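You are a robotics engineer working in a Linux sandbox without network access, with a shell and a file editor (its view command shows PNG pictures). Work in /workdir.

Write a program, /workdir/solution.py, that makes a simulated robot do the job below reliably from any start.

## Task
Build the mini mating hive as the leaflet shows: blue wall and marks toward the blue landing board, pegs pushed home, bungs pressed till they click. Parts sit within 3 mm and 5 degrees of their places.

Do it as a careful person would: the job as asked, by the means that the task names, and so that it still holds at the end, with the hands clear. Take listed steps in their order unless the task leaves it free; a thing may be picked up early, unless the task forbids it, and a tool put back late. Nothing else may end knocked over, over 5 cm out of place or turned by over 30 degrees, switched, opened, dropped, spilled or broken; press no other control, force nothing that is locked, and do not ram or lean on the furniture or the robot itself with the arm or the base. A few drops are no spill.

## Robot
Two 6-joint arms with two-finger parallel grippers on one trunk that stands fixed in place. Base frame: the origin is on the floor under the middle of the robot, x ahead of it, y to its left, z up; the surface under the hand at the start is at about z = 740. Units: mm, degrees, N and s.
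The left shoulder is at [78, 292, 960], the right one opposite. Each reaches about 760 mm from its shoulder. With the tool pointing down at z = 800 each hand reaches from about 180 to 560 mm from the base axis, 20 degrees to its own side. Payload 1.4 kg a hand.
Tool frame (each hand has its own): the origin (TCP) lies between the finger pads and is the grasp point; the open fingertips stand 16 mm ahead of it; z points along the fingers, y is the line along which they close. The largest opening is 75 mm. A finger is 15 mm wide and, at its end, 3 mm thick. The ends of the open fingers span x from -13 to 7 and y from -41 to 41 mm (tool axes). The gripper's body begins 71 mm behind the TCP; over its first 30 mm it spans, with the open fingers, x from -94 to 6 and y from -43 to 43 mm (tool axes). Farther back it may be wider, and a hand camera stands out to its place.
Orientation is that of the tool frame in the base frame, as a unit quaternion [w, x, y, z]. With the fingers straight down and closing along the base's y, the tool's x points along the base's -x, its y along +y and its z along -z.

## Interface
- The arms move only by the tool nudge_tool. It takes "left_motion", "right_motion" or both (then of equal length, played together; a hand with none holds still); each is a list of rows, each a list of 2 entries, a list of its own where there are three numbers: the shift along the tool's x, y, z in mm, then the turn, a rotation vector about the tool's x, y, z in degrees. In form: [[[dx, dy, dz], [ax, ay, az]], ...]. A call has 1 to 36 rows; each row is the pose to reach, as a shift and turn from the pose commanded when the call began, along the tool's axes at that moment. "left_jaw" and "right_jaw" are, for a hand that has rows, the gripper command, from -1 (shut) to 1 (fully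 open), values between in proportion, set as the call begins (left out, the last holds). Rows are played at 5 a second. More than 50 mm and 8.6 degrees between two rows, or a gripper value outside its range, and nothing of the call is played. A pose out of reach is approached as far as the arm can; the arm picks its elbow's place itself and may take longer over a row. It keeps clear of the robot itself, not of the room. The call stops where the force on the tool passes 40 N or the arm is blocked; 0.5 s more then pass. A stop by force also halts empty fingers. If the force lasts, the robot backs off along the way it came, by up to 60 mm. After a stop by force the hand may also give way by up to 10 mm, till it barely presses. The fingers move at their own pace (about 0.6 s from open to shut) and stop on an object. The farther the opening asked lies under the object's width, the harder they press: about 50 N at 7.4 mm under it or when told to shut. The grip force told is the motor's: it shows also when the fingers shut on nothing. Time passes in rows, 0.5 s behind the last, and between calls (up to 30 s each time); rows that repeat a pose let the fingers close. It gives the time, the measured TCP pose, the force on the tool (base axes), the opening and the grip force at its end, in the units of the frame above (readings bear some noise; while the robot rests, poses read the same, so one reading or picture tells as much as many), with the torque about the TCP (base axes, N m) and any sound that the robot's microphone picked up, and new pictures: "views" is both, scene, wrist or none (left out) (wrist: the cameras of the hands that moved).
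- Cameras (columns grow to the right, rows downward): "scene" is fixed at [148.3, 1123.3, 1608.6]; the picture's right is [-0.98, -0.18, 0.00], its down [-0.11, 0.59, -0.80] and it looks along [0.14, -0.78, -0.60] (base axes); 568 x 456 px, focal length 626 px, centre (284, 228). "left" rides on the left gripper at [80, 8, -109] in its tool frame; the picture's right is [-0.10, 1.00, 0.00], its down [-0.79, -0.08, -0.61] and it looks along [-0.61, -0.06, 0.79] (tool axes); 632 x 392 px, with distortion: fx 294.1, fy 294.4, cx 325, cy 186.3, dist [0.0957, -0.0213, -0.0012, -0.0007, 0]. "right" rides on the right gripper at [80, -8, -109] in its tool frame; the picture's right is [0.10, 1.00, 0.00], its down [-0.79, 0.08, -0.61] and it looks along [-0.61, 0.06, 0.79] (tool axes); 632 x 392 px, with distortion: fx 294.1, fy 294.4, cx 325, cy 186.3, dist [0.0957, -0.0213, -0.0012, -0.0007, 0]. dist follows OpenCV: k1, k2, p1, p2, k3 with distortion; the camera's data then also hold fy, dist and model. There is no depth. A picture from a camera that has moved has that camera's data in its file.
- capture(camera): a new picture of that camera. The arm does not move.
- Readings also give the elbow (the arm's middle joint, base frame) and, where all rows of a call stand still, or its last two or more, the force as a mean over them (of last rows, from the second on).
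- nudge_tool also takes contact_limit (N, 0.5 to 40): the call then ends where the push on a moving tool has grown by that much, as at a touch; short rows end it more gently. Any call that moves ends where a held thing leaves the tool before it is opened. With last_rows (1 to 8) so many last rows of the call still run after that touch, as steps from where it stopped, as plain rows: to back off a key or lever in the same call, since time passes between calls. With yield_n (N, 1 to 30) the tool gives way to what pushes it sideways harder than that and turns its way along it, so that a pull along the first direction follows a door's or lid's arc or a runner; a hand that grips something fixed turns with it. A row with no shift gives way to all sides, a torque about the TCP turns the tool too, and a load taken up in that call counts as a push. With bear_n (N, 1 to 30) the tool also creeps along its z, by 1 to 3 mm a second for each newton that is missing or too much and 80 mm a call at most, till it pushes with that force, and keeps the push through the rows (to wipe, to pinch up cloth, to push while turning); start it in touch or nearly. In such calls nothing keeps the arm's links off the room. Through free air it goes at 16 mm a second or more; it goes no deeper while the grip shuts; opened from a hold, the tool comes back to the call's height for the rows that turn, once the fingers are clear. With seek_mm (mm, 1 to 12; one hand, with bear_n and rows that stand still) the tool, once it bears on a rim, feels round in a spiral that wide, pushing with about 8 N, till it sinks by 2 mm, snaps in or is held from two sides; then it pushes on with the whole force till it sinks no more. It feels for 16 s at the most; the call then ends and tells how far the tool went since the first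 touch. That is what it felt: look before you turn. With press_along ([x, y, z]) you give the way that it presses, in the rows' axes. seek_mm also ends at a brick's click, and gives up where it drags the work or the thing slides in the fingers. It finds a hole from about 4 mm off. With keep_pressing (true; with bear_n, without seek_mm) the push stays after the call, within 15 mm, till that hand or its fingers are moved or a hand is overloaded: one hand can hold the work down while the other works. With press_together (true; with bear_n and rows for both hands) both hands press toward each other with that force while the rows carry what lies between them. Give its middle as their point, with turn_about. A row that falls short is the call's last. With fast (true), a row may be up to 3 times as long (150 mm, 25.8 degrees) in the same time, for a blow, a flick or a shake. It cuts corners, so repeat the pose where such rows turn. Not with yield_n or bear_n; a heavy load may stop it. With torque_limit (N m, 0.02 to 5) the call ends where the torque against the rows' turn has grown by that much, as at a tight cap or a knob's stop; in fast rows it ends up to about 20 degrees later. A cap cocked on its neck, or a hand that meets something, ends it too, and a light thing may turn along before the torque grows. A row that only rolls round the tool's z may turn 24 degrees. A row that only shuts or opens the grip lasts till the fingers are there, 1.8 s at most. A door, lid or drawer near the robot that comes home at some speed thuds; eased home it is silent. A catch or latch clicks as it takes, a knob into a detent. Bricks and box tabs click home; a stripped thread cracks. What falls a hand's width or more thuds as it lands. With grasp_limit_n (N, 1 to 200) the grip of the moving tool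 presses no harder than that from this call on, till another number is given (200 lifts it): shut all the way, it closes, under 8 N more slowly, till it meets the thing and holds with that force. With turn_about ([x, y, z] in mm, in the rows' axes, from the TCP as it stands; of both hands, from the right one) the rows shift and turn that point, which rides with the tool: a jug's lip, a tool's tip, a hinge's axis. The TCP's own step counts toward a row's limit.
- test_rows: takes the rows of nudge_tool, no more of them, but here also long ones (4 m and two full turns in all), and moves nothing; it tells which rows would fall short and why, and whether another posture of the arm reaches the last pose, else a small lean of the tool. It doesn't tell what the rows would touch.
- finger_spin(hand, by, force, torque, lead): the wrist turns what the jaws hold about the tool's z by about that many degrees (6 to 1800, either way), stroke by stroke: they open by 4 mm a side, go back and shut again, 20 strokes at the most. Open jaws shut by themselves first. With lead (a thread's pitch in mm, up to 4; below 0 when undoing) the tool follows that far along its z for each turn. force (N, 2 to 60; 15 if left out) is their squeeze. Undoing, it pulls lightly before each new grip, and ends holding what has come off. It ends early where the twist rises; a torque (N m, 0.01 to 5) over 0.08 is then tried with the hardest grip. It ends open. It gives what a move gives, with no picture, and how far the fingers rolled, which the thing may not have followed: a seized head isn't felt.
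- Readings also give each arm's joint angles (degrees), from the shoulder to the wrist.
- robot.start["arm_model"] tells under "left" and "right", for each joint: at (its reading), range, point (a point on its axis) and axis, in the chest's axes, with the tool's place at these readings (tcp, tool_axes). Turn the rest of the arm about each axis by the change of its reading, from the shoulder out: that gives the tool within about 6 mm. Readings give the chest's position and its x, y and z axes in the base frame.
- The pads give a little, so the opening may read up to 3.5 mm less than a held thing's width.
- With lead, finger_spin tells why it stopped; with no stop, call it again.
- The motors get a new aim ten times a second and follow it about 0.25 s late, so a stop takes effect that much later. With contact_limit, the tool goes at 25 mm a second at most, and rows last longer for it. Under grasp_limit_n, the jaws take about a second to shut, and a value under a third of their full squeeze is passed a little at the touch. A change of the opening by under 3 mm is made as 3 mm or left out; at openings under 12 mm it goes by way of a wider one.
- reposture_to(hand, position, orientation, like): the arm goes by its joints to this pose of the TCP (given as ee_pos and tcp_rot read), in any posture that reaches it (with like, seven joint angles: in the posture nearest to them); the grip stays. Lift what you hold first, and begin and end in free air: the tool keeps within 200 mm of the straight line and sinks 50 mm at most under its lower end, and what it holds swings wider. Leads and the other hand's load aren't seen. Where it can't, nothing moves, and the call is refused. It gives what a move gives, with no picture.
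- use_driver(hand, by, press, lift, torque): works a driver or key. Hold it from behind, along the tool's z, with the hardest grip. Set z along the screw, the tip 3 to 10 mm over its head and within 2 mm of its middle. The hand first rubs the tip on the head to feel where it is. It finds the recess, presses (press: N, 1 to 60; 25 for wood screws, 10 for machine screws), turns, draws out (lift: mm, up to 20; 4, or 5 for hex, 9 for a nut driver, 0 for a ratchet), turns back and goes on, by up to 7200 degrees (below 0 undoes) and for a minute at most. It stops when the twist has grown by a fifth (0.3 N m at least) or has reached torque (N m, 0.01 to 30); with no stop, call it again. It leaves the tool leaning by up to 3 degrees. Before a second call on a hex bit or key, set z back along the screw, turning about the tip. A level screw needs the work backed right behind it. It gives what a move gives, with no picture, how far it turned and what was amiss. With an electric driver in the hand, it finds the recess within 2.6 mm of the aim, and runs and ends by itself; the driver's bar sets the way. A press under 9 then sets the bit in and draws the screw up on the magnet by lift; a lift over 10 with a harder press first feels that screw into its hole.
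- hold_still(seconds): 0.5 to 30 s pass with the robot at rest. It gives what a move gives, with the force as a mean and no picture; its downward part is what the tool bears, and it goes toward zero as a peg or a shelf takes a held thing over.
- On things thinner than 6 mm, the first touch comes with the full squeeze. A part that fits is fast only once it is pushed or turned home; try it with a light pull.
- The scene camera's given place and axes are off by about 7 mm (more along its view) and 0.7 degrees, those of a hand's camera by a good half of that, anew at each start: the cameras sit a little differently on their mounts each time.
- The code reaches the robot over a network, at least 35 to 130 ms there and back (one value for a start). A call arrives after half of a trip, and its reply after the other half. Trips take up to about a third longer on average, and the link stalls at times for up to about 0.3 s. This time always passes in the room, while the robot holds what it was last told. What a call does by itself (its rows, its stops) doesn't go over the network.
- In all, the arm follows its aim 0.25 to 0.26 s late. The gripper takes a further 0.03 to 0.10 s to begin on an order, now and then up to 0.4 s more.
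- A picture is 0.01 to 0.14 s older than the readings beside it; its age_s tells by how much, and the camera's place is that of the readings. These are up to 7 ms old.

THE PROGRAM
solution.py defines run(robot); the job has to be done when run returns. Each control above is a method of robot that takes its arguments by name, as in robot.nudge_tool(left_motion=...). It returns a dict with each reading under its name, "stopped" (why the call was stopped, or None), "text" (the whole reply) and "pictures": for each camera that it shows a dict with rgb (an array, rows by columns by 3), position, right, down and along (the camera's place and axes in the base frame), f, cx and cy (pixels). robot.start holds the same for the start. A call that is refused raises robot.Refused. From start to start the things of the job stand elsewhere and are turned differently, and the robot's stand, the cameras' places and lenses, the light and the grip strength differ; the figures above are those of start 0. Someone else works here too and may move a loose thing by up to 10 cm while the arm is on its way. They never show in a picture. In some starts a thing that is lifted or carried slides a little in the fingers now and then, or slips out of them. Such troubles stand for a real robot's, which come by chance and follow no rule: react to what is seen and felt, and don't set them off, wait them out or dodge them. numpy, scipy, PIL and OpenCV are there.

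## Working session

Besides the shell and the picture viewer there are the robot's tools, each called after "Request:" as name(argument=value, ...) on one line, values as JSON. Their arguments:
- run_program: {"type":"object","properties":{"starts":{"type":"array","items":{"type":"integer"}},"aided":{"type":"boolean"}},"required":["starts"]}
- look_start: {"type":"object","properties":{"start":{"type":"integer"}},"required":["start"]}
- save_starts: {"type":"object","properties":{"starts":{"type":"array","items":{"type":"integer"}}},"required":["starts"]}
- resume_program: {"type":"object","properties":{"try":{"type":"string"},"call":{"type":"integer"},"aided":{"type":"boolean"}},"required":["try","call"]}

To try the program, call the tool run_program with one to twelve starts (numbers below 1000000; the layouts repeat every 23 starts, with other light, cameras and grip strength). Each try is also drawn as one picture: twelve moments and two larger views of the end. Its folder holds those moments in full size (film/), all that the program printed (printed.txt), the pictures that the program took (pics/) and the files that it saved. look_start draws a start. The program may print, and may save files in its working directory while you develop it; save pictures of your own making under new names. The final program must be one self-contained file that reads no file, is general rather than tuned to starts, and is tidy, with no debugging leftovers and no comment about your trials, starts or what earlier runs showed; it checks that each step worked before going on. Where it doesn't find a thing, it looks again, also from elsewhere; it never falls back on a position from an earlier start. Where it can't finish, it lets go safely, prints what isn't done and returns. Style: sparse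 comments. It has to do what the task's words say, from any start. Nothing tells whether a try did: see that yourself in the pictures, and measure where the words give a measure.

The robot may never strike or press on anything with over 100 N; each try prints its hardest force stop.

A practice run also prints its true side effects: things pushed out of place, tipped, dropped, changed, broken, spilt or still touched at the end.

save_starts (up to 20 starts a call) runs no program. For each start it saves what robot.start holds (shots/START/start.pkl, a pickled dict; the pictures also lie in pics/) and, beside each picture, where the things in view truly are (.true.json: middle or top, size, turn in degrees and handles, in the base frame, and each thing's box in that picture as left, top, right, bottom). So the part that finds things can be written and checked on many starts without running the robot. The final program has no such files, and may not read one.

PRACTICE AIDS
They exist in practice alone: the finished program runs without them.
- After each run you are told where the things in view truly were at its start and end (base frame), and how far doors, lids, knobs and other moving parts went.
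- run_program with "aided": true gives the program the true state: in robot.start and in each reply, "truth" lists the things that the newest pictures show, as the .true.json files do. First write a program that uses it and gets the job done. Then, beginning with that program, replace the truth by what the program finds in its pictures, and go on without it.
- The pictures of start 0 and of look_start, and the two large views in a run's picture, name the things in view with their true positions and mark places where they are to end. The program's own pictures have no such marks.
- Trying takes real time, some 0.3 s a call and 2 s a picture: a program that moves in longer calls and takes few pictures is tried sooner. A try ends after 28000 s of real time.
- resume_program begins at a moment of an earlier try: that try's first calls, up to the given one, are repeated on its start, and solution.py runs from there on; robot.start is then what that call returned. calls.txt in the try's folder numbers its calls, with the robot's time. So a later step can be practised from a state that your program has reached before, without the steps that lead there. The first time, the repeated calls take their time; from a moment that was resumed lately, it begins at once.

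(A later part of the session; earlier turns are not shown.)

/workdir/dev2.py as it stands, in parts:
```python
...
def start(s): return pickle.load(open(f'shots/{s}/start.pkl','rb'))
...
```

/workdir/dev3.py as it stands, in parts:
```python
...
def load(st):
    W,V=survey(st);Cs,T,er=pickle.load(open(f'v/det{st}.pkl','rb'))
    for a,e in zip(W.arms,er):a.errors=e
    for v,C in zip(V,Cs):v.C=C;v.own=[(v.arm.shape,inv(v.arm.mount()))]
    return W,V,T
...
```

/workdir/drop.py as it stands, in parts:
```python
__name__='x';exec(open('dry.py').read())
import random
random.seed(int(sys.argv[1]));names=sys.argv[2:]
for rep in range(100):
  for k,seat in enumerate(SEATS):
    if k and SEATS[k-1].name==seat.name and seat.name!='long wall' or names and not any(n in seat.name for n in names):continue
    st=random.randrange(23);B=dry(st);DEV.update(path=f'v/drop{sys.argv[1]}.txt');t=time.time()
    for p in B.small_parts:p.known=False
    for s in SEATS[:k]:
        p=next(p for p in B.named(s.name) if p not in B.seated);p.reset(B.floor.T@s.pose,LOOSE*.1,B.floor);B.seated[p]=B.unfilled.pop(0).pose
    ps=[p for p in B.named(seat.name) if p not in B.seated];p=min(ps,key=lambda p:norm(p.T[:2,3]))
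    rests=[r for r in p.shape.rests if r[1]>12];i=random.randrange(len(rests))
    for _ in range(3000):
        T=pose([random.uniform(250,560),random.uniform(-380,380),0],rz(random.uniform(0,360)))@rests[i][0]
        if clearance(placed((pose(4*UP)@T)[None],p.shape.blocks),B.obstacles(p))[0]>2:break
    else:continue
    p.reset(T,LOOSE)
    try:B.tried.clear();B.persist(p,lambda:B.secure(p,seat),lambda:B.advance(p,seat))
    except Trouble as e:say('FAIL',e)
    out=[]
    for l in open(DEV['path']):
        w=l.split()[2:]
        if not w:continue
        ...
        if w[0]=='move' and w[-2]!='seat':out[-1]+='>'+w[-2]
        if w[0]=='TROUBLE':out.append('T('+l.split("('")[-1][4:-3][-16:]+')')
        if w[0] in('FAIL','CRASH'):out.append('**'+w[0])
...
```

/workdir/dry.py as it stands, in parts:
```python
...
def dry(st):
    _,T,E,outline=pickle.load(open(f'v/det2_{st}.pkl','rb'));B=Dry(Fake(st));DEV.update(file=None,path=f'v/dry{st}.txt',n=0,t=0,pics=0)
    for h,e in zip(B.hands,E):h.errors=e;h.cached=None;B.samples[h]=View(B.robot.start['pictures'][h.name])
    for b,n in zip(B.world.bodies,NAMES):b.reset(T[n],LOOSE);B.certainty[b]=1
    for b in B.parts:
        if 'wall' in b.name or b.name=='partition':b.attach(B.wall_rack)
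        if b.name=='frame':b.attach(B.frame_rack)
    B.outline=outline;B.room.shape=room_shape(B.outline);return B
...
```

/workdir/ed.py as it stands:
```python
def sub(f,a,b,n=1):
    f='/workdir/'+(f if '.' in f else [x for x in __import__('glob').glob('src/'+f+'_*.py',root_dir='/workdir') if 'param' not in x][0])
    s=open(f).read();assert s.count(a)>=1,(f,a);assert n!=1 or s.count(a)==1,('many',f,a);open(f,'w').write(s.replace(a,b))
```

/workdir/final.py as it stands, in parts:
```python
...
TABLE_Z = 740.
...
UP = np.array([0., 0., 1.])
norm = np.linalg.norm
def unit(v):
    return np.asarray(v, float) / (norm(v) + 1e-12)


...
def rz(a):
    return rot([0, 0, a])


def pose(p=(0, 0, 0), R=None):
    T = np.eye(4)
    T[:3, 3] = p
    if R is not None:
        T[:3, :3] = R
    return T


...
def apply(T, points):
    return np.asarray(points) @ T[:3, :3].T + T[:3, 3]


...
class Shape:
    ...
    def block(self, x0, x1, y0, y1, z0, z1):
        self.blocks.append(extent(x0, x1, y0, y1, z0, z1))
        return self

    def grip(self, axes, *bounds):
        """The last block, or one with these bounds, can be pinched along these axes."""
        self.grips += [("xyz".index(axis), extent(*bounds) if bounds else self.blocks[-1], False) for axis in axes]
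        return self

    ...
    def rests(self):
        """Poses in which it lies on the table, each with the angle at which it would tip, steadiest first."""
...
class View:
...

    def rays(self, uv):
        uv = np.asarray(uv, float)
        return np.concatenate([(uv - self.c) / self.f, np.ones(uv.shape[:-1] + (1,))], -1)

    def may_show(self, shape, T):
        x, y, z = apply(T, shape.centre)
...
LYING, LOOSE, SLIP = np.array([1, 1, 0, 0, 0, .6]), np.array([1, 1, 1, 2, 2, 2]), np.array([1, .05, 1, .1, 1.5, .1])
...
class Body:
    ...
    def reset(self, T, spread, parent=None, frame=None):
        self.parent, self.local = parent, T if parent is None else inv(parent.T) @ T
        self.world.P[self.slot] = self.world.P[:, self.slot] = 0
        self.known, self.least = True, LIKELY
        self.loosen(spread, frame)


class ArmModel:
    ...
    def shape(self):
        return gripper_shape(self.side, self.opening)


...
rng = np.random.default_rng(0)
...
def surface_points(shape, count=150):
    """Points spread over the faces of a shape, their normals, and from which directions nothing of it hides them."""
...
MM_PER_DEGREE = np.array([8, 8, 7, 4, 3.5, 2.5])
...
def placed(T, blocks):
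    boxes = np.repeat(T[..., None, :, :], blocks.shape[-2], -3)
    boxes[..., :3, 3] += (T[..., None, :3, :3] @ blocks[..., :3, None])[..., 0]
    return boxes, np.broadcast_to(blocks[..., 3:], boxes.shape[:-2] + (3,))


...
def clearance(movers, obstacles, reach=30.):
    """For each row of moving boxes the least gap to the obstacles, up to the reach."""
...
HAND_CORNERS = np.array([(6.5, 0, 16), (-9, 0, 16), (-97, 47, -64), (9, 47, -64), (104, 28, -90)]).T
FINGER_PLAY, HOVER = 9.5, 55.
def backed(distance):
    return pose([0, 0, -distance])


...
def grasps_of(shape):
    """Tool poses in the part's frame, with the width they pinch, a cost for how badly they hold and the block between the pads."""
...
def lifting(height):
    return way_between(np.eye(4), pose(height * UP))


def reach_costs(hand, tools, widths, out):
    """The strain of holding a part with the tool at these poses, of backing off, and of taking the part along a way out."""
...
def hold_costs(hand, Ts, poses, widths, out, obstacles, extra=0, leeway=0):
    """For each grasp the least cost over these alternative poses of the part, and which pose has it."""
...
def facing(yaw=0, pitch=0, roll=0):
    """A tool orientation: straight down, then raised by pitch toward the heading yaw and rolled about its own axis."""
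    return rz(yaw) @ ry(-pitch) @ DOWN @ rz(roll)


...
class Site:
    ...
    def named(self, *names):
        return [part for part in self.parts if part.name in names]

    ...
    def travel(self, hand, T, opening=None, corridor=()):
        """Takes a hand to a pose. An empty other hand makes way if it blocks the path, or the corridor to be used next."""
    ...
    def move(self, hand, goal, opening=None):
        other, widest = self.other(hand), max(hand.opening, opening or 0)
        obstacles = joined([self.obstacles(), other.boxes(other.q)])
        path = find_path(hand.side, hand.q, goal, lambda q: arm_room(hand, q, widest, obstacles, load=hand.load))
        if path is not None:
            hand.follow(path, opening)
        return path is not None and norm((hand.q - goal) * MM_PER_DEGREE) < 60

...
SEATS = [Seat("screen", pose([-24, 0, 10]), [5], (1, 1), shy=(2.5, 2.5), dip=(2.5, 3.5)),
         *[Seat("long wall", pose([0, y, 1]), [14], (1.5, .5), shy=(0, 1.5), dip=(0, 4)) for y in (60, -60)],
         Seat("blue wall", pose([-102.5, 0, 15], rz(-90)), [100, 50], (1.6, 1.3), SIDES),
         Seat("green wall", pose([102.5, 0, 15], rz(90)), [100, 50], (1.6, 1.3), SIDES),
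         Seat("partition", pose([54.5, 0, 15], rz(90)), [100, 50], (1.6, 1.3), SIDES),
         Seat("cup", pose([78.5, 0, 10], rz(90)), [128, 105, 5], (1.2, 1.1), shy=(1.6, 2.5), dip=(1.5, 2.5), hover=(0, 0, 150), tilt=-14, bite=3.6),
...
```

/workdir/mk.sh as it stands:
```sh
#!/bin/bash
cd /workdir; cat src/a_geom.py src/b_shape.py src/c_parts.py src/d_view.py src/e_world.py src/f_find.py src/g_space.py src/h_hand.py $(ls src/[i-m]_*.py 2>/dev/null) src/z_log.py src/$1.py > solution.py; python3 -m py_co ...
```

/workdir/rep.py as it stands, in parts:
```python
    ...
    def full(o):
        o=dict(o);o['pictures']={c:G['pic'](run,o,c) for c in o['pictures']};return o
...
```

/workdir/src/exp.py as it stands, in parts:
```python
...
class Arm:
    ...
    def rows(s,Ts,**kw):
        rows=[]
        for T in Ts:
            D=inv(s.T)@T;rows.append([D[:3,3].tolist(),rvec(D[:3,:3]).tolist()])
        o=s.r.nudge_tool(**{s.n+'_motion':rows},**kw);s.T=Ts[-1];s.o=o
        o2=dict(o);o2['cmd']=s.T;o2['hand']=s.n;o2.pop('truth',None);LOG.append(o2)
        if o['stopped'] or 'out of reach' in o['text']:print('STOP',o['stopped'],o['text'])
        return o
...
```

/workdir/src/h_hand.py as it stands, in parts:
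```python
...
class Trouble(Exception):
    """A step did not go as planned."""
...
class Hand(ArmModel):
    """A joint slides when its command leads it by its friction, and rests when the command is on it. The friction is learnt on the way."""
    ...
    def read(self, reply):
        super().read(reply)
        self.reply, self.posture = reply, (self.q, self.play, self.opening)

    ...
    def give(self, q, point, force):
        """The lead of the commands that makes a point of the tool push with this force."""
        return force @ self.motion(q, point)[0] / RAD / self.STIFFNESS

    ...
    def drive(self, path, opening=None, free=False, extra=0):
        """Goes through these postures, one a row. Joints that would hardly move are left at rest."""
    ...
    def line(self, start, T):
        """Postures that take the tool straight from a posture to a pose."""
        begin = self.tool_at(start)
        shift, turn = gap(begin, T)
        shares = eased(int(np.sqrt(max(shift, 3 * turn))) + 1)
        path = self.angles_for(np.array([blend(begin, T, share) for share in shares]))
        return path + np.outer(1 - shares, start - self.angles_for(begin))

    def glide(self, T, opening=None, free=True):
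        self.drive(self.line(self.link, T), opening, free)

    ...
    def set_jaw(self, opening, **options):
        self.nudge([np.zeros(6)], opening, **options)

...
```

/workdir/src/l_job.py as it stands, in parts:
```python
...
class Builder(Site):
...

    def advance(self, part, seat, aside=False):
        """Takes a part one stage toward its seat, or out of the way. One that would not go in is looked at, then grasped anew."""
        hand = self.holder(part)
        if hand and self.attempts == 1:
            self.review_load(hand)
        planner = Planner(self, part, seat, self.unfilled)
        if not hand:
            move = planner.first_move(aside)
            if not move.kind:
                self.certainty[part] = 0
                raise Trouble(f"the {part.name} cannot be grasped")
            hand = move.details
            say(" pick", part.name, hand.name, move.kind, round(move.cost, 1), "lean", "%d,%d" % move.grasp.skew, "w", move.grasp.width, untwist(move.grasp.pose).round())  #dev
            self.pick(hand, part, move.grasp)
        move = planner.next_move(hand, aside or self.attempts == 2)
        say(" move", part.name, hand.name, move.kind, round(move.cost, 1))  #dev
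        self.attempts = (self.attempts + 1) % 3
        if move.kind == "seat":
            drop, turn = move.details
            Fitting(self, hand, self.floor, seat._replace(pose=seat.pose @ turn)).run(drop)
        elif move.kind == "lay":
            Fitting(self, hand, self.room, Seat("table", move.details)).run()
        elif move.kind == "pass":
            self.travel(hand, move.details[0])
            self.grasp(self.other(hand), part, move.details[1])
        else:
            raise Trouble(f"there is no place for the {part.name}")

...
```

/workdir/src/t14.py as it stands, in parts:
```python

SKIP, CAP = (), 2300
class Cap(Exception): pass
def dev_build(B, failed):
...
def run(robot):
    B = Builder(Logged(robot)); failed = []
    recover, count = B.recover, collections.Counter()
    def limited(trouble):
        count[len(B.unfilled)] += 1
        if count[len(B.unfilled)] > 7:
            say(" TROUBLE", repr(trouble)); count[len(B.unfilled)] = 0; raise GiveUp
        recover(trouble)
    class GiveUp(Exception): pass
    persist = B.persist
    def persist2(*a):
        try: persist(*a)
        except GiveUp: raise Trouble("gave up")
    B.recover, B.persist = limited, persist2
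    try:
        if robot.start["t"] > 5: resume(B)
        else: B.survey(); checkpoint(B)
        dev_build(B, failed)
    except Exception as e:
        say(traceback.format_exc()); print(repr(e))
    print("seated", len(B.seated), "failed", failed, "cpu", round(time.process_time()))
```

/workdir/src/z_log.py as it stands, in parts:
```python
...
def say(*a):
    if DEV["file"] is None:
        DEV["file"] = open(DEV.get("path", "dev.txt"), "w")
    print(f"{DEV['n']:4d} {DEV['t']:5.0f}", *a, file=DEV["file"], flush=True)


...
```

```bash
cd /workdir && sed -i 's/^random.seed/_p=Builder.persist\ndef _persist(s,part,done,stage):\n    n=[0];rec=Builder.recover\n    def r(t):\n        n[0]+=1\n        if n[0]>3:raise KeyError(t)\n        rec(s,t)\n    s.recover=r\n    try:_p(s,part,done,stage)\n    except KeyError as e:raise Trouble(str(e))\nBuilder.persist=_persist\nrandom.seed/' drop.py && (nohup timeout 900 python3 drop.py 2 cup ladder frame slide cover lid peg bung screen > v/dropA.txt 2>&1 &) ; cat > x4.py <<'E'
__name__='x';exec(open('dry.py').read())
B=dry(13)
for p in [B.named(n)[0] for n in('long wall','blue wall','partition','cover','lid')]:
    poses,widths,costs,blocks=grasps_of(p.shape)
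    print(p.name,len(poses),[(r[0][2,:3].round(2),round(r[1])) for r in p.shape.rests])
    for rest,tip in p.shape.rests[:3]:
        T=pose([380,-250,0])@rest;tools=T@poses
        x, y, z, height = (tools[..., 2, k, None] for k in range(4))
        lowest = (height + x * HAND_CORNERS[0] + z * HAND_CORNERS[2] - abs(y) * np.maximum(HAND_CORNERS[1], (widths[:, None] + FINGER_PLAY) / 2 + 3)).min(-1)
        k=np.flatnonzero((lowest>740)&(z[:,0]<.5));print('  ',T[2,:3].round(1),len(k),collections.Counter(zip(widths[k].round(),(lowest[k]-740).round(),z[k,0].round(1))).most_common(8))
E
python3 x4.py
```

```text
long wall 2667 [(array([0., 1., 0.]), 87), (array([-0., -1.,  0.]), 87)]
   [0. 1. 0.] 2 [((np.float64(36.0), np.float64(0.0), np.float64(-1.0)), 1), ((np.float64(22.0), np.float64(0.0), np.float64(-1.0)), 1)]
   [ 0. -1.  0.] 2 [((np.float64(36.0), np.float64(0.0), np.float64(-1.0)), 1), ((np.float64(22.0), np.float64(0.0), np.float64(-1.0)), 1)]
blue wall 3412 [(array([-0., -1.,  0.]), 85), (array([0., 1., 0.]), 21)]
   [ 0. -1.  0.] 4 [((np.float64(28.0), np.float64(0.0), np.float64(-1.0)), 4)]
   [0. 1. 0.] 46 [((np.float64(28.0), np.float64(5.0), np.float64(-0.9)), 6), ((np.float64(28.0), np.float64(6.0), np.float64(-1.0)), 6), ((np.float64(28.0), np.float64(1.0), np.float64(-0.9)), 4), ((np.float64(28.0), np.float64(2.0), np.float64(-1.0)), 4), ((np.float64(28.0), np.float64(8.0), np.float64(-1.0)), 4), ((np.float64(28.0), np.float64(4.0), np.float64(-1.0)), 4), ((np.float64(28.0), np.float64(4.0), np.float64(-0.7)), 3), ((np.float64(28.0), np.float64(1.0), np.float64(-0.7)), 3)]
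partition 2880 [(array([0., 1., 0.]), 87), (array([-0., -1.,  0.]), 87)]
   [0. 1. 0.] 0 []
   [ 0. -1.  0.] 0 []
cover 2986 [(array([0., 0., 1.]), 86), (array([-0.,  0., -1.]), 14)]
   [0. 0. 1.] 385 [((np.float64(28.0), np.float64(13.0), np.float64(-1.0)), 32), ((np.float64(28.0), np.float64(9.0), np.float64(-1.0)), 32), ((np.float64(28.0), np.float64(11.0), np.float64(-1.0)), 32), ((np.float64(28.0), np.float64(19.0), np.float64(-1.0)), 24), ((np.float64(28.0), np.float64(15.0), np.float64(-1.0)), 24), ((np.float64(28.0), np.float64(6.0), np.float64(-1.0)), 24), ((np.float64(28.0), np.float64(5.0), np.float64(-0.7)), 16), ((np.float64(28.0), np.float64(11.0), np.float64(-0.9)), 16)]
   [-0.  0. -1.] 0 []
lid 3227 [(array([0., 0., 1.]), 87), (array([-0.,  0., -1.]), 18)]
   [0. 0. 1.] 736 [((np.float64(15.0), np.float64(8.0), np.float64(-1.0)), 48), ((np.float64(15.0), np.float64(19.0), np.float64(-1.0)), 44), ((np.float64(15.0), np.float64(13.0), np.float64(-1.0)), 40), ((np.float64(15.0), np.float64(20.0), np.float64(-1.0)), 30), ((np.float64(15.0), np.float64(18.0), np.float64(-1.0)), 26), ((np.float64(15.0), np.float64(14.0), np.float64(-1.0)), 26), ((np.float64(15.0), np.float64(9.0), np.float64(-1.0)), 26), ((np.float64(15.0), np.float64(17.0), np.float64(-1.0)), 24)]
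   [-0.  0. -1.] 0 []
```

```bash
cd /workdir && python3 - <<'E'
from ed import sub
sub('g','def reach_costs(hand, tools, widths, out):','def reach_costs(hand, tools, widths, out, leeway=0):')
sub('g','(lowest > TABLE_Z + .8)','(lowest > TABLE_Z + .8 - leeway / 2)')
sub('g','    costs = reach_costs(hand, tools, widths, out) + extra','    costs = reach_costs(hand, tools, widths, out, leeway) + extra')
sub('c_parts','''    shape.block(-78, -42, -2.5, 2.5, 0, 14).grip("x").block(9, 31, -2.5, 2.5, 0, 14).grip("x")
''','''    for x0, x1 in ((-78, -42), (9, 31)):
        shape.block(x0, x1, -2.5, 2.5, 0, 14).grip("x", x0, x1, -2.5, 2.5, 0, 12)
''')
E
cat ed.py; timeout 170 python3 drop.py 3 wall 2>&1 | head -20; cat v/dropA.txt
```

```text
def sub(f,a,b,n=1):
    f='/workdir/'+(f if '.' in f else [x for x in __import__('glob').glob('src/'+f+'_*.py',root_dir='/workdir') if 'param' not in x][0])
    s=open(f).read();assert s.count(a)>=1,(f,a);assert n!=1 or s.count(a)==1,('many',f,a);open(f,'w').write(s.replace(a,b))
long wall L 7 rest 0 [0. 1. 0.] [280. 143. 742.] cpu6 L20>pass>pass
long wall L 18 rest 0 [0. 1. 0.] [536.  96. 742.] cpu11 T(annot be grasped)x3 **FAIL
blue wall L 21 rest 0 [ 0. -1.  0.] [ 528. -371.  746.] cpu8 R11>pass
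green wall L 14 rest 1 [0. 1. 0.] [ 369. -369.  746.] cpu6 R15/-8,0>pass
long wall L 12 rest 1 [ 0. -1.  0.] [300. 199. 742.] cpu4 L11>pass
blue wall L 0 rest 1 [0. 1. 0.] [ 395. -375.  746.] cpu5 R12>pass
green wall L 2 rest 0 [ 0. -1.  0.] [ 510. -385.  746.] cpu8 T(annot be grasped)x3 **FAIL
long wall L 4 rest 1 [ 0. -1.  0.] [254. 124. 742.] cpu7 L11>pass
blue wall L 17 rest 1 [0. 1. 0.] [268. 180. 746.] cpu5 L15>pass
green wall L 7 rest 0 [ 0. -1.  0.] [ 533. -370.  746.] cpu5 R14>pass
long wall L 4 rest 0 [0. 1. 0.] [251. 124. 742.] cpu10 T(annot be grasped)x3 **FAIL
blue wall L 17 rest 0 [ 0. -1.  0.] [309. 128. 746.] cpu5 L14>pass
green wall L 16 rest 1 [0. 1. 0.] [267. 261. 746.] cpu5 L13>pass
long wall L 21 rest 1 [ 0. -1.  0.] [ 556. -366.  742.] cpu8 T(annot be grasped)x3 **FAIL
blue wall L 22 rest 1 [0. 1. 0.] [ 530. -382.  746.] cpu5 R12>pass
green wall L 15 rest 1 [0. 1. 0.] [330. 251. 746.] cpu5 L18/-8,0>pass
long wall L 13 rest 0 [0. 1. 0.] [ 526. -372.  742.] cpu7 T(annot be grasped)x3 **FAIL
blue wall L 13 rest 1 [0. 1. 0.] [ 409. -358.  746.] cpu5 R19/-8,0>pass
green wall L 4 rest 1 [0. 1. 0.] [295. 201. 746.] cpu5 L12>pass
long wall L 5 rest 0 [0. 1. 0.] [252. 121. 742.] cpu7 L10>pass
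screen L 1 rest 0 [0. 0. 1.] [276. 255. 750.] cpu1 L1
cup L 21 rest 2 [-1.  0.  0.] [358. 331. 780.] cpu5 L11>lay L2
ladder L 1 rest 0 [ 0.   1.  -0.1] [387. -56. 749.] cpu4 L9>pass
frame L 11 rest 2 [-0.  0. -1.] [ 472. -356.  778.] cpu6 R10>pass
yellow slide L 5 rest 1 [0.  1.  0.2] [300. 138. 744.] cpu2 R9>pass
white slide L 1 rest 1 [0.  1.  0.2] [ 289. -358.  744.] cpu5 R16/-8,0>pass
cover L 19 rest 0 [0. 0. 1.] [ 294. -247.  751.] cpu2 L8/-8,0
lid L 7 rest 0 [0. 0. 1.] [279. 230. 753.] cpu2 L2
peg L 16 rest 0 [0. 0. 1.] [ 362. -374.  750.] cpu3 R9>lay L2
bung L 3 rest 0 [-0.  0. -1.] [345. 259. 753.] cpu19 L13>pass T(for the left arm)>pass
screen L 0 rest 3 [-0.  0. -1.] [526.  86. 750.] cpu13 T(annot be grasped)x3 **FAIL
cup L 0 rest 2 [-1.  0.  0.] [ 468. -268.  780.] cpu4 R8>pass
ladder L 3 rest 1 [ 0.  -1.  -0.1] [ 392. -365.  749.] cpu4 R9>pass
frame L 5 rest 1 [ 0. -1.  0.] [ 448. -364.  749.] cpu6 R9>pass
yellow slide L 22 rest 3 [-0.8  0.6  0. ] [554. 179. 752.] cpu4 L11>pass
white slide L 6 rest 0 [ 0. -1.  0.] [302. 150. 750.] cpu5 L10>lay R3
cover L 2 rest 1 [-0.  0. -1.] [ 410. -361.  752.] cpu5 R20/-20,0>pass
lid L 11 rest 0 [0. 0. 1.] [261. 266. 753.] cpu2 L1
peg L 6 rest 2 [0. 1. 0.] [ 400. -286.  750.] cpu2 R9>pass
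bung L 22 rest 1 [0. 0. 1.] [274. 247. 753.] cpu1 L1
screen L 20 rest 2 [ 0.  -0.5 -0.9] [ 389. -204.  751.] cpu5 R14/8,0>pass
cup L 3 rest 0 [0. 1. 0.] [ 389. -286.  759.] cpu12 T(annot be grasped)x3 **FAIL
ladder L 14 rest 1 [ 0.  -1.  -0.1] [ 433. -274.  749.] cpu3 R9>pass
frame L 6 rest 2 [-0.  0. -1.] [ 508. -366.  778.] cpu7 R10>pass
yellow slide L 4 rest 1 [0.  1.  0.2] [261. 149. 744.] cpu4 R9>pass
white slide L 16 rest 2 [0.8 0.6 0. ] [ 421. -326.  752.] cpu4 R10>pass
cover L 13 rest 0 [0. 0. 1.] [ 277. -372.  752.] cpu1 R2
lid L 10 rest 1 [-0.  0. -1.] [ 280. -366.  753.] cpu6 R20/20,0>pass
peg L 15 rest 1 [1. 0. 0.] [ 472. -342.  760.] cpu2 R8>pass
bung L 15 rest 0 [-0.  0. -1.] [344. 251. 753.] cpu5 R13/8,0>pass
screen L 15 rest 3 [-0.  0. -1.] [ 364. -105.  750.] cpu5 R24/26,0>pass
cup L 5 rest 1 [ 0. -1.  0.] [313. 120. 759.] cpu6 L12>lay R2
ladder L 10 rest 1 [ 0.  -1.  -0.1] [257. 134. 749.] cpu3 R9>pass
frame L 13 rest 2 [-0.  0. -1.] [ 555. -248.  778.] cpu5 R10>pass
yellow slide L 9 rest 3 [-0.8  0.6  0. ] [491. 183. 752.] cpu6 L21/20,0>pass
white slide L 13 rest 1 [0.  1.  0.2] [552. 286. 744.] cpu1 L8
cover L 5 rest 0 [0. 0. 1.] [ 249. -210.  752.] cpu1 R3Traceback (most recent call last):
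  File "<stdin>", line 5, in <module>
  File "/workdir/ed.py", line 2, in sub
    f='/workdir/'+(f if '.' in f else [x for x in __import__('glob').glob('src/'+f+'_*.py',root_dir='/workdir') if 'param' not in x][0])
                                      ~~~~~~~~~~~~~~~~~~~~~~~~~~~~~~~~~~~~~~~~~~~~~~~~~~~~~~~~~~~~~~~~~~~~~~~~~~~~~~~~~~~~~~~~~~~~~~^^^
IndexError: list index out of range
```

```bash
cd /workdir && pkill -f drop.py; grep -n "extra" src/h_hand.py src/k_fit.py src/l_job.py; python3 - <<'E'
from ed import sub
sub('c','''    shape.block(-78, -42, -2.5, 2.5, 0, 14).grip("x").block(9, 31, -2.5, 2.5, 0, 14).grip("x")
''','''    for x0, x1 in ((-78, -42), (9, 31)):
        shape.block(x0, x1, -2.5, 2.5, 0, 14).grip("x", x0, x1, -2.5, 2.5, 0, 12)
''')
sub('d','''    def rays(self, uv):
        uv = np.asarray(uv, float)
        return np.concatenate([(uv - self.c) / self.f, np.ones(uv.shape[:-1] + (1,))], -1)

''','')
sub('l','''            if not move.kind:
                self.certainty[part] = 0
''','''            if not move.kind:
                if self.certainty[part] == 1:
                    self.shove(part)
                self.certainty[part] = 0
''')
sub('l','''    def advance(self, part, seat, aside=False):''','''    def shove(self, part):
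        """Draws or pushes a part that cannot be grasped a little way with shut fingers, toward a better place and off its middle so that it turns."""
        points, normals, _ = surface_points(part.shape)
        obstacles, middle, strokes = self.obstacles(part), apply(part.T, part.shape.weight_centre), []
        for point, normal in [*zip(apply(part.T, points), normals @ part.T[:3, :3].T)] * 8:
            on_top = normal[2] > .7
            shift = 50 * (rz(rng.uniform(0, 360))[0] if on_top else unit(-normal * [1, 1, 0]))
            tip = np.maximum(point + normal * (2.5 if on_top else 11), (TABLE_Z + 2) * UP - 1e3 * (1 - UP))
            if normal[2] > -.4 and cv2.pointPolygonTest(self.outline.astype(np.float32), (middle + shift)[:2], True) > 40:
                cost = norm(abs(middle + shift)[:2] - [350, 200]) / 25 - min(abs(np.cross(tip - middle, shift)[2]) / 900, 3) + 2 * on_top
                strokes.append((pose(tip, facing(rng.uniform(-180, 180), rng.choice([0, 20]))) @ backed(16), pose(shift), on_top, cost))
        tools, shifts, on_top, costs = map(np.array, zip(*strokes))
        costs += np.maximum(3 - clearance(placed(pose(4 * UP) @ shifts @ part.T, part.shape.blocks), obstacles), 0) * 2 + rng.uniform(0, 2, len(costs))
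        costs = np.array([costs + sum(hold_costs(hand, np.eye(4)[None], Ts, np.full(len(Ts), -FINGER_PLAY), lifting(0), around)[0] for Ts, around in (
            (tools, self.obstacles()), (shifts @ tools, obstacles))) for hand in self.hands])
        hand, k = self.hands[costs.min(1).argmin()], costs.min(0).argmin()
        room = clearance(placed(pose(4 * UP) @ np.array([part.T, shifts[k] @ part.T]), part.shape.blocks), obstacles)
        say("  shove", part.name, hand.name, on_top[k], shifts[k, :2, 3].round(), costs.min().round(1), room.round(1))  #dev
        if costs.min() < np.inf and room[1] > max(room[0] - 4, 0) and not part.parent:
            self.travel(hand, tools[k] @ backed(HOVER), 0)
            hand.glide(tools[k])
            press = hand.give(hand.link, [0, 0, 16], -5 * UP) * on_top[k]
            hand.drive(hand.line(hand.link, pose(-3 * UP * on_top[k]) @ shifts[k] @ tools[k]), extra=press)
            hand.glide(hand.T @ backed(HOVER), free=False)
            part.reset(shifts[k] @ part.T, LOOSE)

    def advance(self, part, seat, aside=False):''')
E
cat >> drop.py <<'E'
E
sed -i "s/        if w\[0\]=='TROUBLE':out/        if w[0]=='shove':out.append('SH'+''.join(w[-9:])[-32:])\n        if w[0]=='TROUBLE':out/; s/n\[0\]>3:/n[0]>4:/" drop.py; (timeout 150 python3 drop.py 3 long > v/dropB.txt 2>&1 &) ; timeout 150 python3 drop.py 2 cup screen 2>&1 | head -30; cat v/dropB.txt
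```

```text
src/h_hand.py:120:    def drive(self, path, opening=None, free=False, extra=0):
src/h_hand.py:128:        commands = path + [self.lead(q, way)[0] for q, way in zip(path, ways)] + extra
screen L 1 rest 0 [0. 0. 1.] [276. 255. 750.] cpu1 L1
cup L 21 rest 2 [-1.  0.  0.] [358. 331. 780.] cpu6 L11>lay L2
screen L 1 rest 0 [0. 0. 1.] [ 543. -334.  750.] cpu1 R3
Traceback (most recent call last):
  File "/workdir/drop.py", line 29, in <module>
    try:B.tried.clear();B.persist(p,lambda:B.secure(p,seat),lambda:B.advance(p,seat))
                        ~~~~~~~~~^^^^^^^^^^^^^^^^^^^^^^^^^^^^^^^^^^^^^^^^^^^^^^^^^^^^
  File "/workdir/drop.py", line 11, in _persist
    try:_p(s,part,done,stage)
        ~~^^^^^^^^^^^^^^^^^^^
  File "src/l_job.py", line 309, in persist
    stage()
    ~~~~~^^
  File "/workdir/drop.py", line 29, in <lambda>
    try:B.tried.clear();B.persist(p,lambda:B.secure(p,seat),lambda:B.advance(p,seat))
                                                                   ~~~~~~~~~^^^^^^^^
  File "src/l_job.py", line 245, in advance
    self.shove(part)
    ~~~~~~~~~~^^^^^^
  File "src/l_job.py", line 228, in shove
    self.travel(hand, tools[k] @ backed(HOVER), 0)
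    ~~~~~~~~~~~^^^^^^^^^^^^^^^^^^^^^^^^^^^^^^^^^^^
  File "src/i_site.py", line 54, in travel
    if self.move(hand, goal, opening):
       ~~~~~~~~~^^^^^^^^^^^^^^^^^^^^^
  File "src/i_site.py", line 63, in move
    hand.follow(path, opening)
    ~~~~~~~~~~~^^^^^^^^^^^^^^^
  File "h_hand", line 147, in follow
  File "h_hand", line 130, in drive
long wall L 7 rest 0 [0. 1. 0.] [280. 143. 742.] cpu5 L20>pass>pass
```

```bash
cd /workdir && python3 - <<'E'
import re
s=open('src/l_job.py').read()
a=s.index('    def shove(self');b=s.index('    def advance(self')
s=s[:a]+'''    def strokes(self, part):
        """Ways to draw or push a lying part with shut fingers: (tool pose, shift, whether it bears on top, cost). Those off its middle turn it."""
        points, normals, _ = surface_points(part.shape)
        middle = apply(part.T, part.shape.weight_centre)
        for point, normal in [*zip(apply(part.T, points), normals @ part.T[:3, :3].T)] * 8:
            on_top = normal[2] > .7
            shift = 50 * (rz(rng.uniform(0, 360))[0] if on_top else unit(-normal * [1, 1, 0]))
            tip = point + normal * (2.5 if on_top else 11)
            tip[2] = max(tip[2], TABLE_Z + 2)
            off_table = normal[2] < -.4 or cv2.pointPolygonTest(self.outline.astype(np.float32), (middle + shift)[:2], True) < 40
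            cost = norm(abs(middle + shift)[:2] - [350, 200]) / 25 - min(abs(np.cross(tip - middle, shift)[2]) / 900, 3) + 2 * on_top + rng.uniform(0, 2)
            yield pose(tip, facing(rng.uniform(-180, 180), rng.choice([0, 20]))) @ backed(16), pose(shift), on_top, np.inf if off_table else cost

    def shove(self, part):
        """Shifts a part that cannot be grasped as it lies."""
        (tools, shifts, on_top, costs), others = map(np.array, zip(*self.strokes(part))), self.obstacles(part)
        costs[clearance(placed(pose(4 * UP) @ shifts @ part.T, part.shape.blocks), others, 1) < 0] = np.inf
        costs = np.array([costs + sum(hold_costs(hand, np.eye(4)[None], Ts, np.full(len(Ts), -FINGER_PLAY), lifting(0), obstacles)[0]
                                      for Ts, obstacles in ((tools, self.obstacles()), (shifts @ tools, others))) for hand in self.hands])
        hand, k = self.hands[costs.min(1).argmin()], costs.min(0).argmin()
        say("  shove", part.name, hand.name, on_top[k], shifts[k, :2, 3].round(), costs.min().round(1))  #dev
        if costs.min() < np.inf:
            self.travel(hand, tools[k] @ backed(HOVER), 0)
            hand.glide(tools[k])
            press = hand.give(hand.link, [0, 0, 16], -5 * UP) * on_top[k]
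            hand.drive(hand.line(hand.link, pose(-3 * UP * on_top[k]) @ shifts[k] @ tools[k]), extra=press)
            hand.glide(hand.T @ backed(HOVER), free=False)
            part.reset(shifts[k] @ part.T, LOOSE)

'''+s[b:]
s=s.replace('''                if self.certainty[part] == 1:
                    self.shove(part)
                self.certainty[part] = 0
''','''                just_seen, self.certainty[part] = self.certainty[part] == 1, 0
                if just_seen and not part.parent:
                    self.shove(part)
''').replace('off_table','useless')
open('src/l_job.py','w').write(s)
E
sed -i 's/^random.seed/Hand.expect=0\nrandom.seed/' drop.py; (timeout 130 python3 drop.py 3 long > v/dropB.txt 2>&1 &) ; timeout 130 python3 drop.py 2 cup screen 2>&1 | head -30; cat v/dropB.txt
```

```text
screen L 1 rest 0 [0. 0. 1.] [276. 255. 750.] cpu1 L1
cup L 21 rest 2 [-1.  0.  0.] [358. 331. 780.] cpu6 L11>lay L2
screen L 1 rest 0 [0. 0. 1.] [ 543. -334.  750.] cpu1 R3
cup L 1 rest 0 [0. 1. 0.] [ 483. -364.  759.] cpu13 SHshovecuprightFalse[-50.-2.]7.1 T(annot be grasped) SHshovecuprightFalse[-50.-2.]6.6 T(annot be grasped) SHshovecuprightFalse[-50.-2.]7.2 T(annot be grasped) SHshovecuprightFalse[50.2.]7.9 T(annot be
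screen L 5 rest 1 [ 0.   0.5 -0.9] [ 411. -376.  751.] cpu7 R16/-20,0>pass
cup L 7 rest 1 [ 0. -1.  0.] [ 554. -370.  759.] cpu12 SHshovecuprightFalse[-19.-46.]13.3 T(annot be grasped) SHshovecuprightFalse[19.46.]10.8 T(annot be grasped) SHshovecuprightFalse[46.-19.]13.4 T(annot be grasped) SHshovecuprightFalse[19.46.]13.5 T(ann
screen L 20 rest 0 [0. 0. 1.] [551. 117. 750.] cpu1 L1
cup L 4 rest 5 [-0.  0. -1.] [280. 103. 788.] cpu16 R18>pass
screen L 22 rest 0 [0. 0. 1.] [ 540. -322.  750.] cpu1 R1
cup L 6 rest 0 [0. 1. 0.] [274. 239. 759.] cpu15 SHshovecupleftFalse[5.-50.]6.6 T(annot be grasped) SHshovecupleftFalse[-50.-5.]inf T(annot be grasped) SHshovecupleftFalse[5.-50.]7.2 T(annot be grasped) SHshovecupleftFalse[-50.-5.]inf T(annot be gra
screen L 6 rest 2 [ 0.  -0.5 -0.9] [272. 194. 751.] cpu6 L27/-32,0>pass
cup L 12 rest 2 [-1.  0.  0.] [280. 247. 780.] cpu4 L9>pass
screen L 11 rest 1 [ 0.   0.5 -0.9] [540. 190. 751.] cpu3 R8>pass
cup L 9 rest 4 [0. 0. 1.] [508. -84. 788.] cpu2 R3
screen L 20 rest 1 [ 0.   0.5 -0.9] [553. 217. 751.] cpu14 SHshovescreenleftFalse[-24.44.]8.5 T(annot be grasped) SHshovescreenleftTrue[49.-11.]inf T(annot be grasped) SHshovescreenleftTrue[-41.28.]inf T(annot be grasped) SHshovescreenleftTrue[24.-44.]inf T(a
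cup L 4 rest 3 [1. 0. 0.] [354.  15. 780.] cpu5 L9>pass
screen L 11 rest 3 [-0.  0. -1.] [331. 169. 750.] cpu6 L28/-32,0>pass
cup L 7 rest 1 [ 0. -1.  0.] [264. 130. 759.] cpu15 SHshovecupleftFalse[-38.32.]inf T(annot be grasped) SHshovecupleftFalse[-38.32.]inf T(annot be grasped) SHshovecupleftFalse[-38.32.]inf T(annot be grasped) SHshovecupleftFalse[-38.32.]inf T(annot be g
long wall L 7 rest 0 [0. 1. 0.] [280. 143. 742.] cpu5 L20>pass>pass
long wall L 18 rest 0 [0. 1. 0.] [536.  96. 742.] cpu12 SHshovelongwallleftFalse[-0.0.]inf T(annot be grasped) SHshovelongwallleftFalse[-0.0.]inf T(annot be grasped) SHshovelongwallleftFalse[-0.0.]inf T(annot be grasped) SHshovelongwallleftFalse[-0.0.]inf 
long wall L 21 rest 0 [0. 1. 0.] [ 537. -375.  742.] cpu10 SHshovelongwallleftFalse[-0.0.]inf T(annot be grasped) SHshovelongwallleftFalse[-0.0.]inf T(annot be grasped) SHvelongwallrightFalse[45.21.]16.4 T(annot be grasped) SHshovelongwallleftFalse[-0.0.]inf 
long wall L 14 rest 1 [ 0. -1.  0.] [ 551. -282.  742.] cpu10 SHovelongwallleftTrue[-31.-39.]inf T(annot be grasped) SHhovelongwallleftTrue[-26.43.]inf T(annot be grasped) SHhovelongwallleftTrue[-26.43.]inf T(annot be grasped) SHhovelongwallleftTrue[48.-13.]inf 
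long wall L 15 rest 1 [ 0. -1.  0.] [285. 217. 742.] cpu5 L10>pass
long wall L 1 rest 0 [0. 1. 0.] [ 543. -348.  742.] cpu10 SHhovelongwallleftFalse[-0.-0.]inf T(annot be grasped) SHhovelongwallleftFalse[-0.-0.]inf T(annot be grasped) SHhovelongwallleftFalse[-0.-0.]inf T(annot be grasped) SHhovelongwallleftFalse[-0.-0.]inf 
long wall L 13 rest 0 [0. 1. 0.] [ 493. -374.  742.] cpu9 SHshovelongwallleftFalse[-0.0.]inf T(annot be grasped) SHovelongwallrightFalse[50.4.]12.0 T(annot be grasped) SHovelongwallrightFalse[50.4.]14.0 T(annot be grasped) SHshovelongwallleftFalse[-0.0.]inf 
long wall L 0 rest 1 [ 0. -1.  0.] [ 273. -382.  742.] cpu5 R9>pass
long wall L 5 rest 0 [0. 1. 0.] [ 273. -175.  742.] cpu13 SHshovelongwallleftFalse[0.0.]inf T(annot be grasped) SHshovelongwallleftFalse[0.0.]inf T(annot be grasped) SHshovelongwallleftFalse[0.0.]inf T(annot be grasped) SHshovelongwallleftFalse[0.0.]inf T(an
long wall L 17 rest 0 [0. 1. 0.] [277. 139. 742.] cpu5 L11>pass
long wall L 14 rest 0 [0. 1. 0.] [ 468. -374.  742.] cpu10 SHshovelongwallleftFalse[-0.0.]inf T(annot be grasped) SHshovelongwallleftFalse[-0.0.]inf T(annot be grasped) SHshovelongwallleftFalse[-0.0.]inf T(annot be grasped) SHshovelongwallleftFalse[-0.0.]inf 
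long wall L 12 rest 1 [ 0. -1.  0.] [254. 173. 742.] cpu5 L11>pass
long wall L 3 rest 1 [ 0. -1.  0.] [ 391. -378.  742.] cpu12 SHhovelongwallleftTrue[34.-37.]inf T(annot be grasped) SHshovelongwallleftTrue[4.-50.]inf T(annot be grasped) SHovelongwallleftTrue[-44.-24.]inf T(annot be grasped) SHshovelongwallleftTrue[1.-50.]inf 
long wall L 21 rest 0 [0. 1. 0.] [ 538. -348.  742.] cpu10 SHshovelongwallleftFalse[0.-0.]inf T(annot be grasped) SHshovelongwallleftFalse[0.-0.]inf T(annot be grasped) SHelongwallrightFalse[34.-37.]13.4 T(annot be grasped) SHshovelongwallleftFalse[0.-0.]inf 
```

```bash
cd /workdir && python3 - <<'E'
from ed import sub
sub('l','np.full(len(Ts), -FINGER_PLAY), lifting(0), obstacles)','np.full(len(Ts), -FINGER_PLAY), lifting(20), obstacles)')
s=open('src/t14.py').read().replace('CAP = (), 2300','CAP = (), 2500')
s=s.replace('''    try:
        if robot.start["t"] > 5''','''    import random
    dice = random.Random(int(robot.start["left_ee_pos"][0] * 10 + robot.start["right_ee_pos"][1] * 100 + robot.start["pictures"]["left"]["rgb"].sum()))
    chance = lambda s: .06 if "wall" in s.name else 0 if s.name == "partition" else .1 if s.name in ("frame", "peg", "bung") else .14
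    doomed = {len(SEATS) - k for k, s in enumerate(SEATS) if dice.random() < chance(s) * STAGED}
    say("staged", [SEATS[len(SEATS) - k].name for k in doomed])
    follow = Hand.follow
    def faulty(hand, path, opening=None):
        if hand.load and len(B.unfilled) in doomed and B.unfilled[0].name == hand.load.name and norm((path[-1] - path[0]) * MM_PER_DEGREE) > 120:
            doomed.discard(len(B.unfilled))
            drive = hand.drive
            def cut(rows, opening=None):
                del hand.drive
                drive(rows[:max(int(len(rows) * dice.uniform(.15, .7)), 2)])
                say("STAGED DROP", hand.load.name, hand.load.T[:3, 3].round())
                hand.set_jaw(min(hand.opening + 14, 75)); hand.set_jaw(0); hand.set_jaw(0)
                raise Trouble("staged drop")
            hand.drive = cut
        follow(hand, path, opening)
    Hand.follow = faulty
    try:
        if robot.start["t"] > 5''').replace('class Cap','STAGED = 1\nclass Cap').replace('> 7:','> 9:')
open('src/t15.py','w').write(s)
E
(timeout 60 python3 drop.py 3 long > v/dropB.txt 2>&1 &) ; timeout 60 python3 drop.py 7 cup screen 2>&1 | cut -c1-220; cat v/dropB.txt | cut -c1-220; ./mk.sh t15
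```

```text
screen L 10 rest 1 [ 0.   0.5 -0.9] [ 370. -345.  751.] cpu8 R15/14,0>pass
cup L 3 rest 2 [-1.  0.  0.] [538.  96. 780.] cpu7 R10>pass
screen L 1 rest 3 [-0.  0. -1.] [291. -61. 750.] cpu6 R22/26,0>pass
cup L 18 rest 2 [-1.  0.  0.] [538.   3. 780.] cpu10 L14/-14,0>pass
screen L 12 rest 2 [ 0.  -0.5 -0.9] [ 437. -267.  751.] cpu6 L12/8,0>pass
cup L 11 rest 4 [0. 0. 1.] [500. 242. 788.] cpu2 L3
screen L 7 rest 1 [ 0.   0.5 -0.9] [452. 311. 751.] cpu4 L9>pass
cup L 6 rest 3 [1. 0. 0.] [258. 235. 780.] cpu4 L8>pass
long wall L 7 rest 0 [0. 1. 0.] [280. 143. 742.] cpu5 L20>pass>pass
long wall L 18 rest 0 [0. 1. 0.] [536.  96. 742.] cpu12 SHshovelongwallleftFalse[-0.0.]inf T(annot be grasped) SHshovelongwallleftFalse[-0.0.]inf T(annot be grasped) SHshovelongwallleftFalse[-0.0.]inf T(annot be grasped)
long wall L 21 rest 0 [0. 1. 0.] [ 537. -375.  742.] cpu10 SHhovelongwallrightTrue[-50.1.]9.2 T(annot be grasped) SHovelongwallrightTrue[49.11.]11.2 T(annot be grasped) SHvelongwallrightFalse[23.44.]11.5 T(annot be grasp
long wall L 14 rest 1 [ 0. -1.  0.] [ 551. -282.  742.] cpu11 SHelongwallrightFalse[-24.-44.]7.8 T(annot be grasped) SHovelongwallrightTrue[-50.-5.]8.6 T(annot be grasped) SHvelongwallrightFalse[21.-45.]7.8 T(annot be gr
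long wall L 15 rest 1 [ 0. -1.  0.] [285. 217. 742.] cpu5 L10>pass
long wall L 1 rest 0 [0. 1. 0.] [ 543. -348.  742.] cpu8 SHelongwallrightTrue[-25.-44.]10.6 T(annot be grasped) R11>pass
```

```bash
cd /workdir && ls && head -c 1500 mk.sh && cat src/t15* | head -120 && diff <(cat solution.py | wc -l) <(echo 0)
```

```text
A.pkl
__pycache__
an1.py
an2.py
an3.py
an4.py
an5.py
an6.py
an7.py
an8.py
best.py
bg.py
cal.pkl
cat.py
cmp2.py
cpl.py
dbg1.py
dbg2.py
det.py
det2.py
dev.py
dev2.py
dev3.py
drop.py
dry.py
dv.py
dyn.py
dyn2.py
e1.py
e2.py
e3.py
ed.py
en.py
f1.py
f2.py
f3.py
fin.py
final.py
fr.py
fr2.py
fr3.py
fr4.py
g1.py
g2.py
g3.py
g4.py
g5.py
g6.py
g7.py
jl.py
k0.py
lg.py
m1.py
m10.py
m2.py
m3.py
m4.py
m5.py
m6.py
m7.py
m8.py
m9.py
mk.sh
mont.py
mp.py
old
ov.py
pics
pnp.pkl
pv.py
q.py
q1.py
q2.py
rep.py
rk.py
runs
sb.pk
sb.py
sb2.py
sb3.py
sc.py
sf.py
sh.py
sh2.py
shots
sm.py
small.py
solution.py
src
src_bak10
src_bak11
src_bak12
src_bak13
src_bak14
start0
sv.py
tr.py
tr2.py
tr3.py
truth.pk
unused.py
up.py
v
x1.py
x2.py
x3.py
x4.py
#!/bin/bash
cd /workdir; cat src/a_geom.py src/b_shape.py src/c_parts.py src/d_view.py src/e_world.py src/f_find.py src/g_space.py src/h_hand.py $(ls src/[i-m]_*.py 2>/dev/null) src/z_log.py src/$1.py > solution.py; python3 -m py_compile solution.py

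SKIP, CAP = (), 2500
STAGED = 1
class Cap(Exception): pass
def dev_build(B, failed):
    if len(B.unfilled) == len(SEATS):
        try: B.clear_site()
        except Trouble as e: say("FAIL clear", e); B.stand_clear()
        checkpoint(B)
    while B.unfilled:
        seat = B.unfilled[0]
        if seat.name in SKIP:
            B.unfilled.pop(0); continue
        try:
            B.fill(seat); say("DONE", seat.name); checkpoint(B)
        except Trouble as e:
            say("FAIL", seat.name, e); failed.append(seat.name)
            if "wall" in seat.name or len(failed) > 2: return
            B.stand_clear()
            if any(h.load for h in B.hands): return
            B.unfilled.pop(0)
    B.stand_clear()
def run(robot):
    B = Builder(Logged(robot)); failed = []
    recover, count = B.recover, collections.Counter()
    def limited(trouble):
        count[len(B.unfilled)] += 1
        if count[len(B.unfilled)] > 9:
            say(" TROUBLE", repr(trouble)); count[len(B.unfilled)] = 0; raise GiveUp
        recover(trouble)
    class GiveUp(Exception): pass
    persist = B.persist
    def persist2(*a):
        try: persist(*a)
        except GiveUp: raise Trouble("gave up")
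    B.recover, B.persist = limited, persist2
    import random
    dice = random.Random(int(robot.start["left_ee_pos"][0] * 10 + robot.start["right_ee_pos"][1] * 100 + robot.start["pictures"]["left"]["rgb"].sum()))
    chance = lambda s: .06 if "wall" in s.name else 0 if s.name == "partition" else .1 if s.name in ("frame", "peg", "bung") else .14
    doomed = {len(SEATS) - k for k, s in enumerate(SEATS) if dice.random() < chance(s) * STAGED}
    say("staged", [SEATS[len(SEATS) - k].name for k in doomed])
    follow = Hand.follow
    def faulty(hand, path, opening=None):
        if hand.load and len(B.unfilled) in doomed and B.unfilled[0].name == hand.load.name and norm((path[-1] - path[0]) * MM_PER_DEGREE) > 120:
            doomed.discard(len(B.unfilled))
            drive = hand.drive
            def cut(rows, opening=None):
                del hand.drive
                drive(rows[:max(int(len(rows) * dice.uniform(.15, .7)), 2)])
                say("STAGED DROP", hand.load.name, hand.load.T[:3, 3].round())
                hand.set_jaw(min(hand.opening + 14, 75)); hand.set_jaw(0); hand.set_jaw(0)
                raise Trouble("staged drop")
            hand.drive = cut
        follow(hand, path, opening)
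    Hand.follow = faulty
    try:
        if robot.start["t"] > 5: resume(B)
        else: B.survey(); checkpoint(B)
        dev_build(B, failed)
    except Exception as e:
        say(traceback.format_exc()); print(repr(e))
    print("seated", len(B.seated), "failed", failed, "cpu", round(time.process_time()))
1c1
< 2854
---
> 0
```

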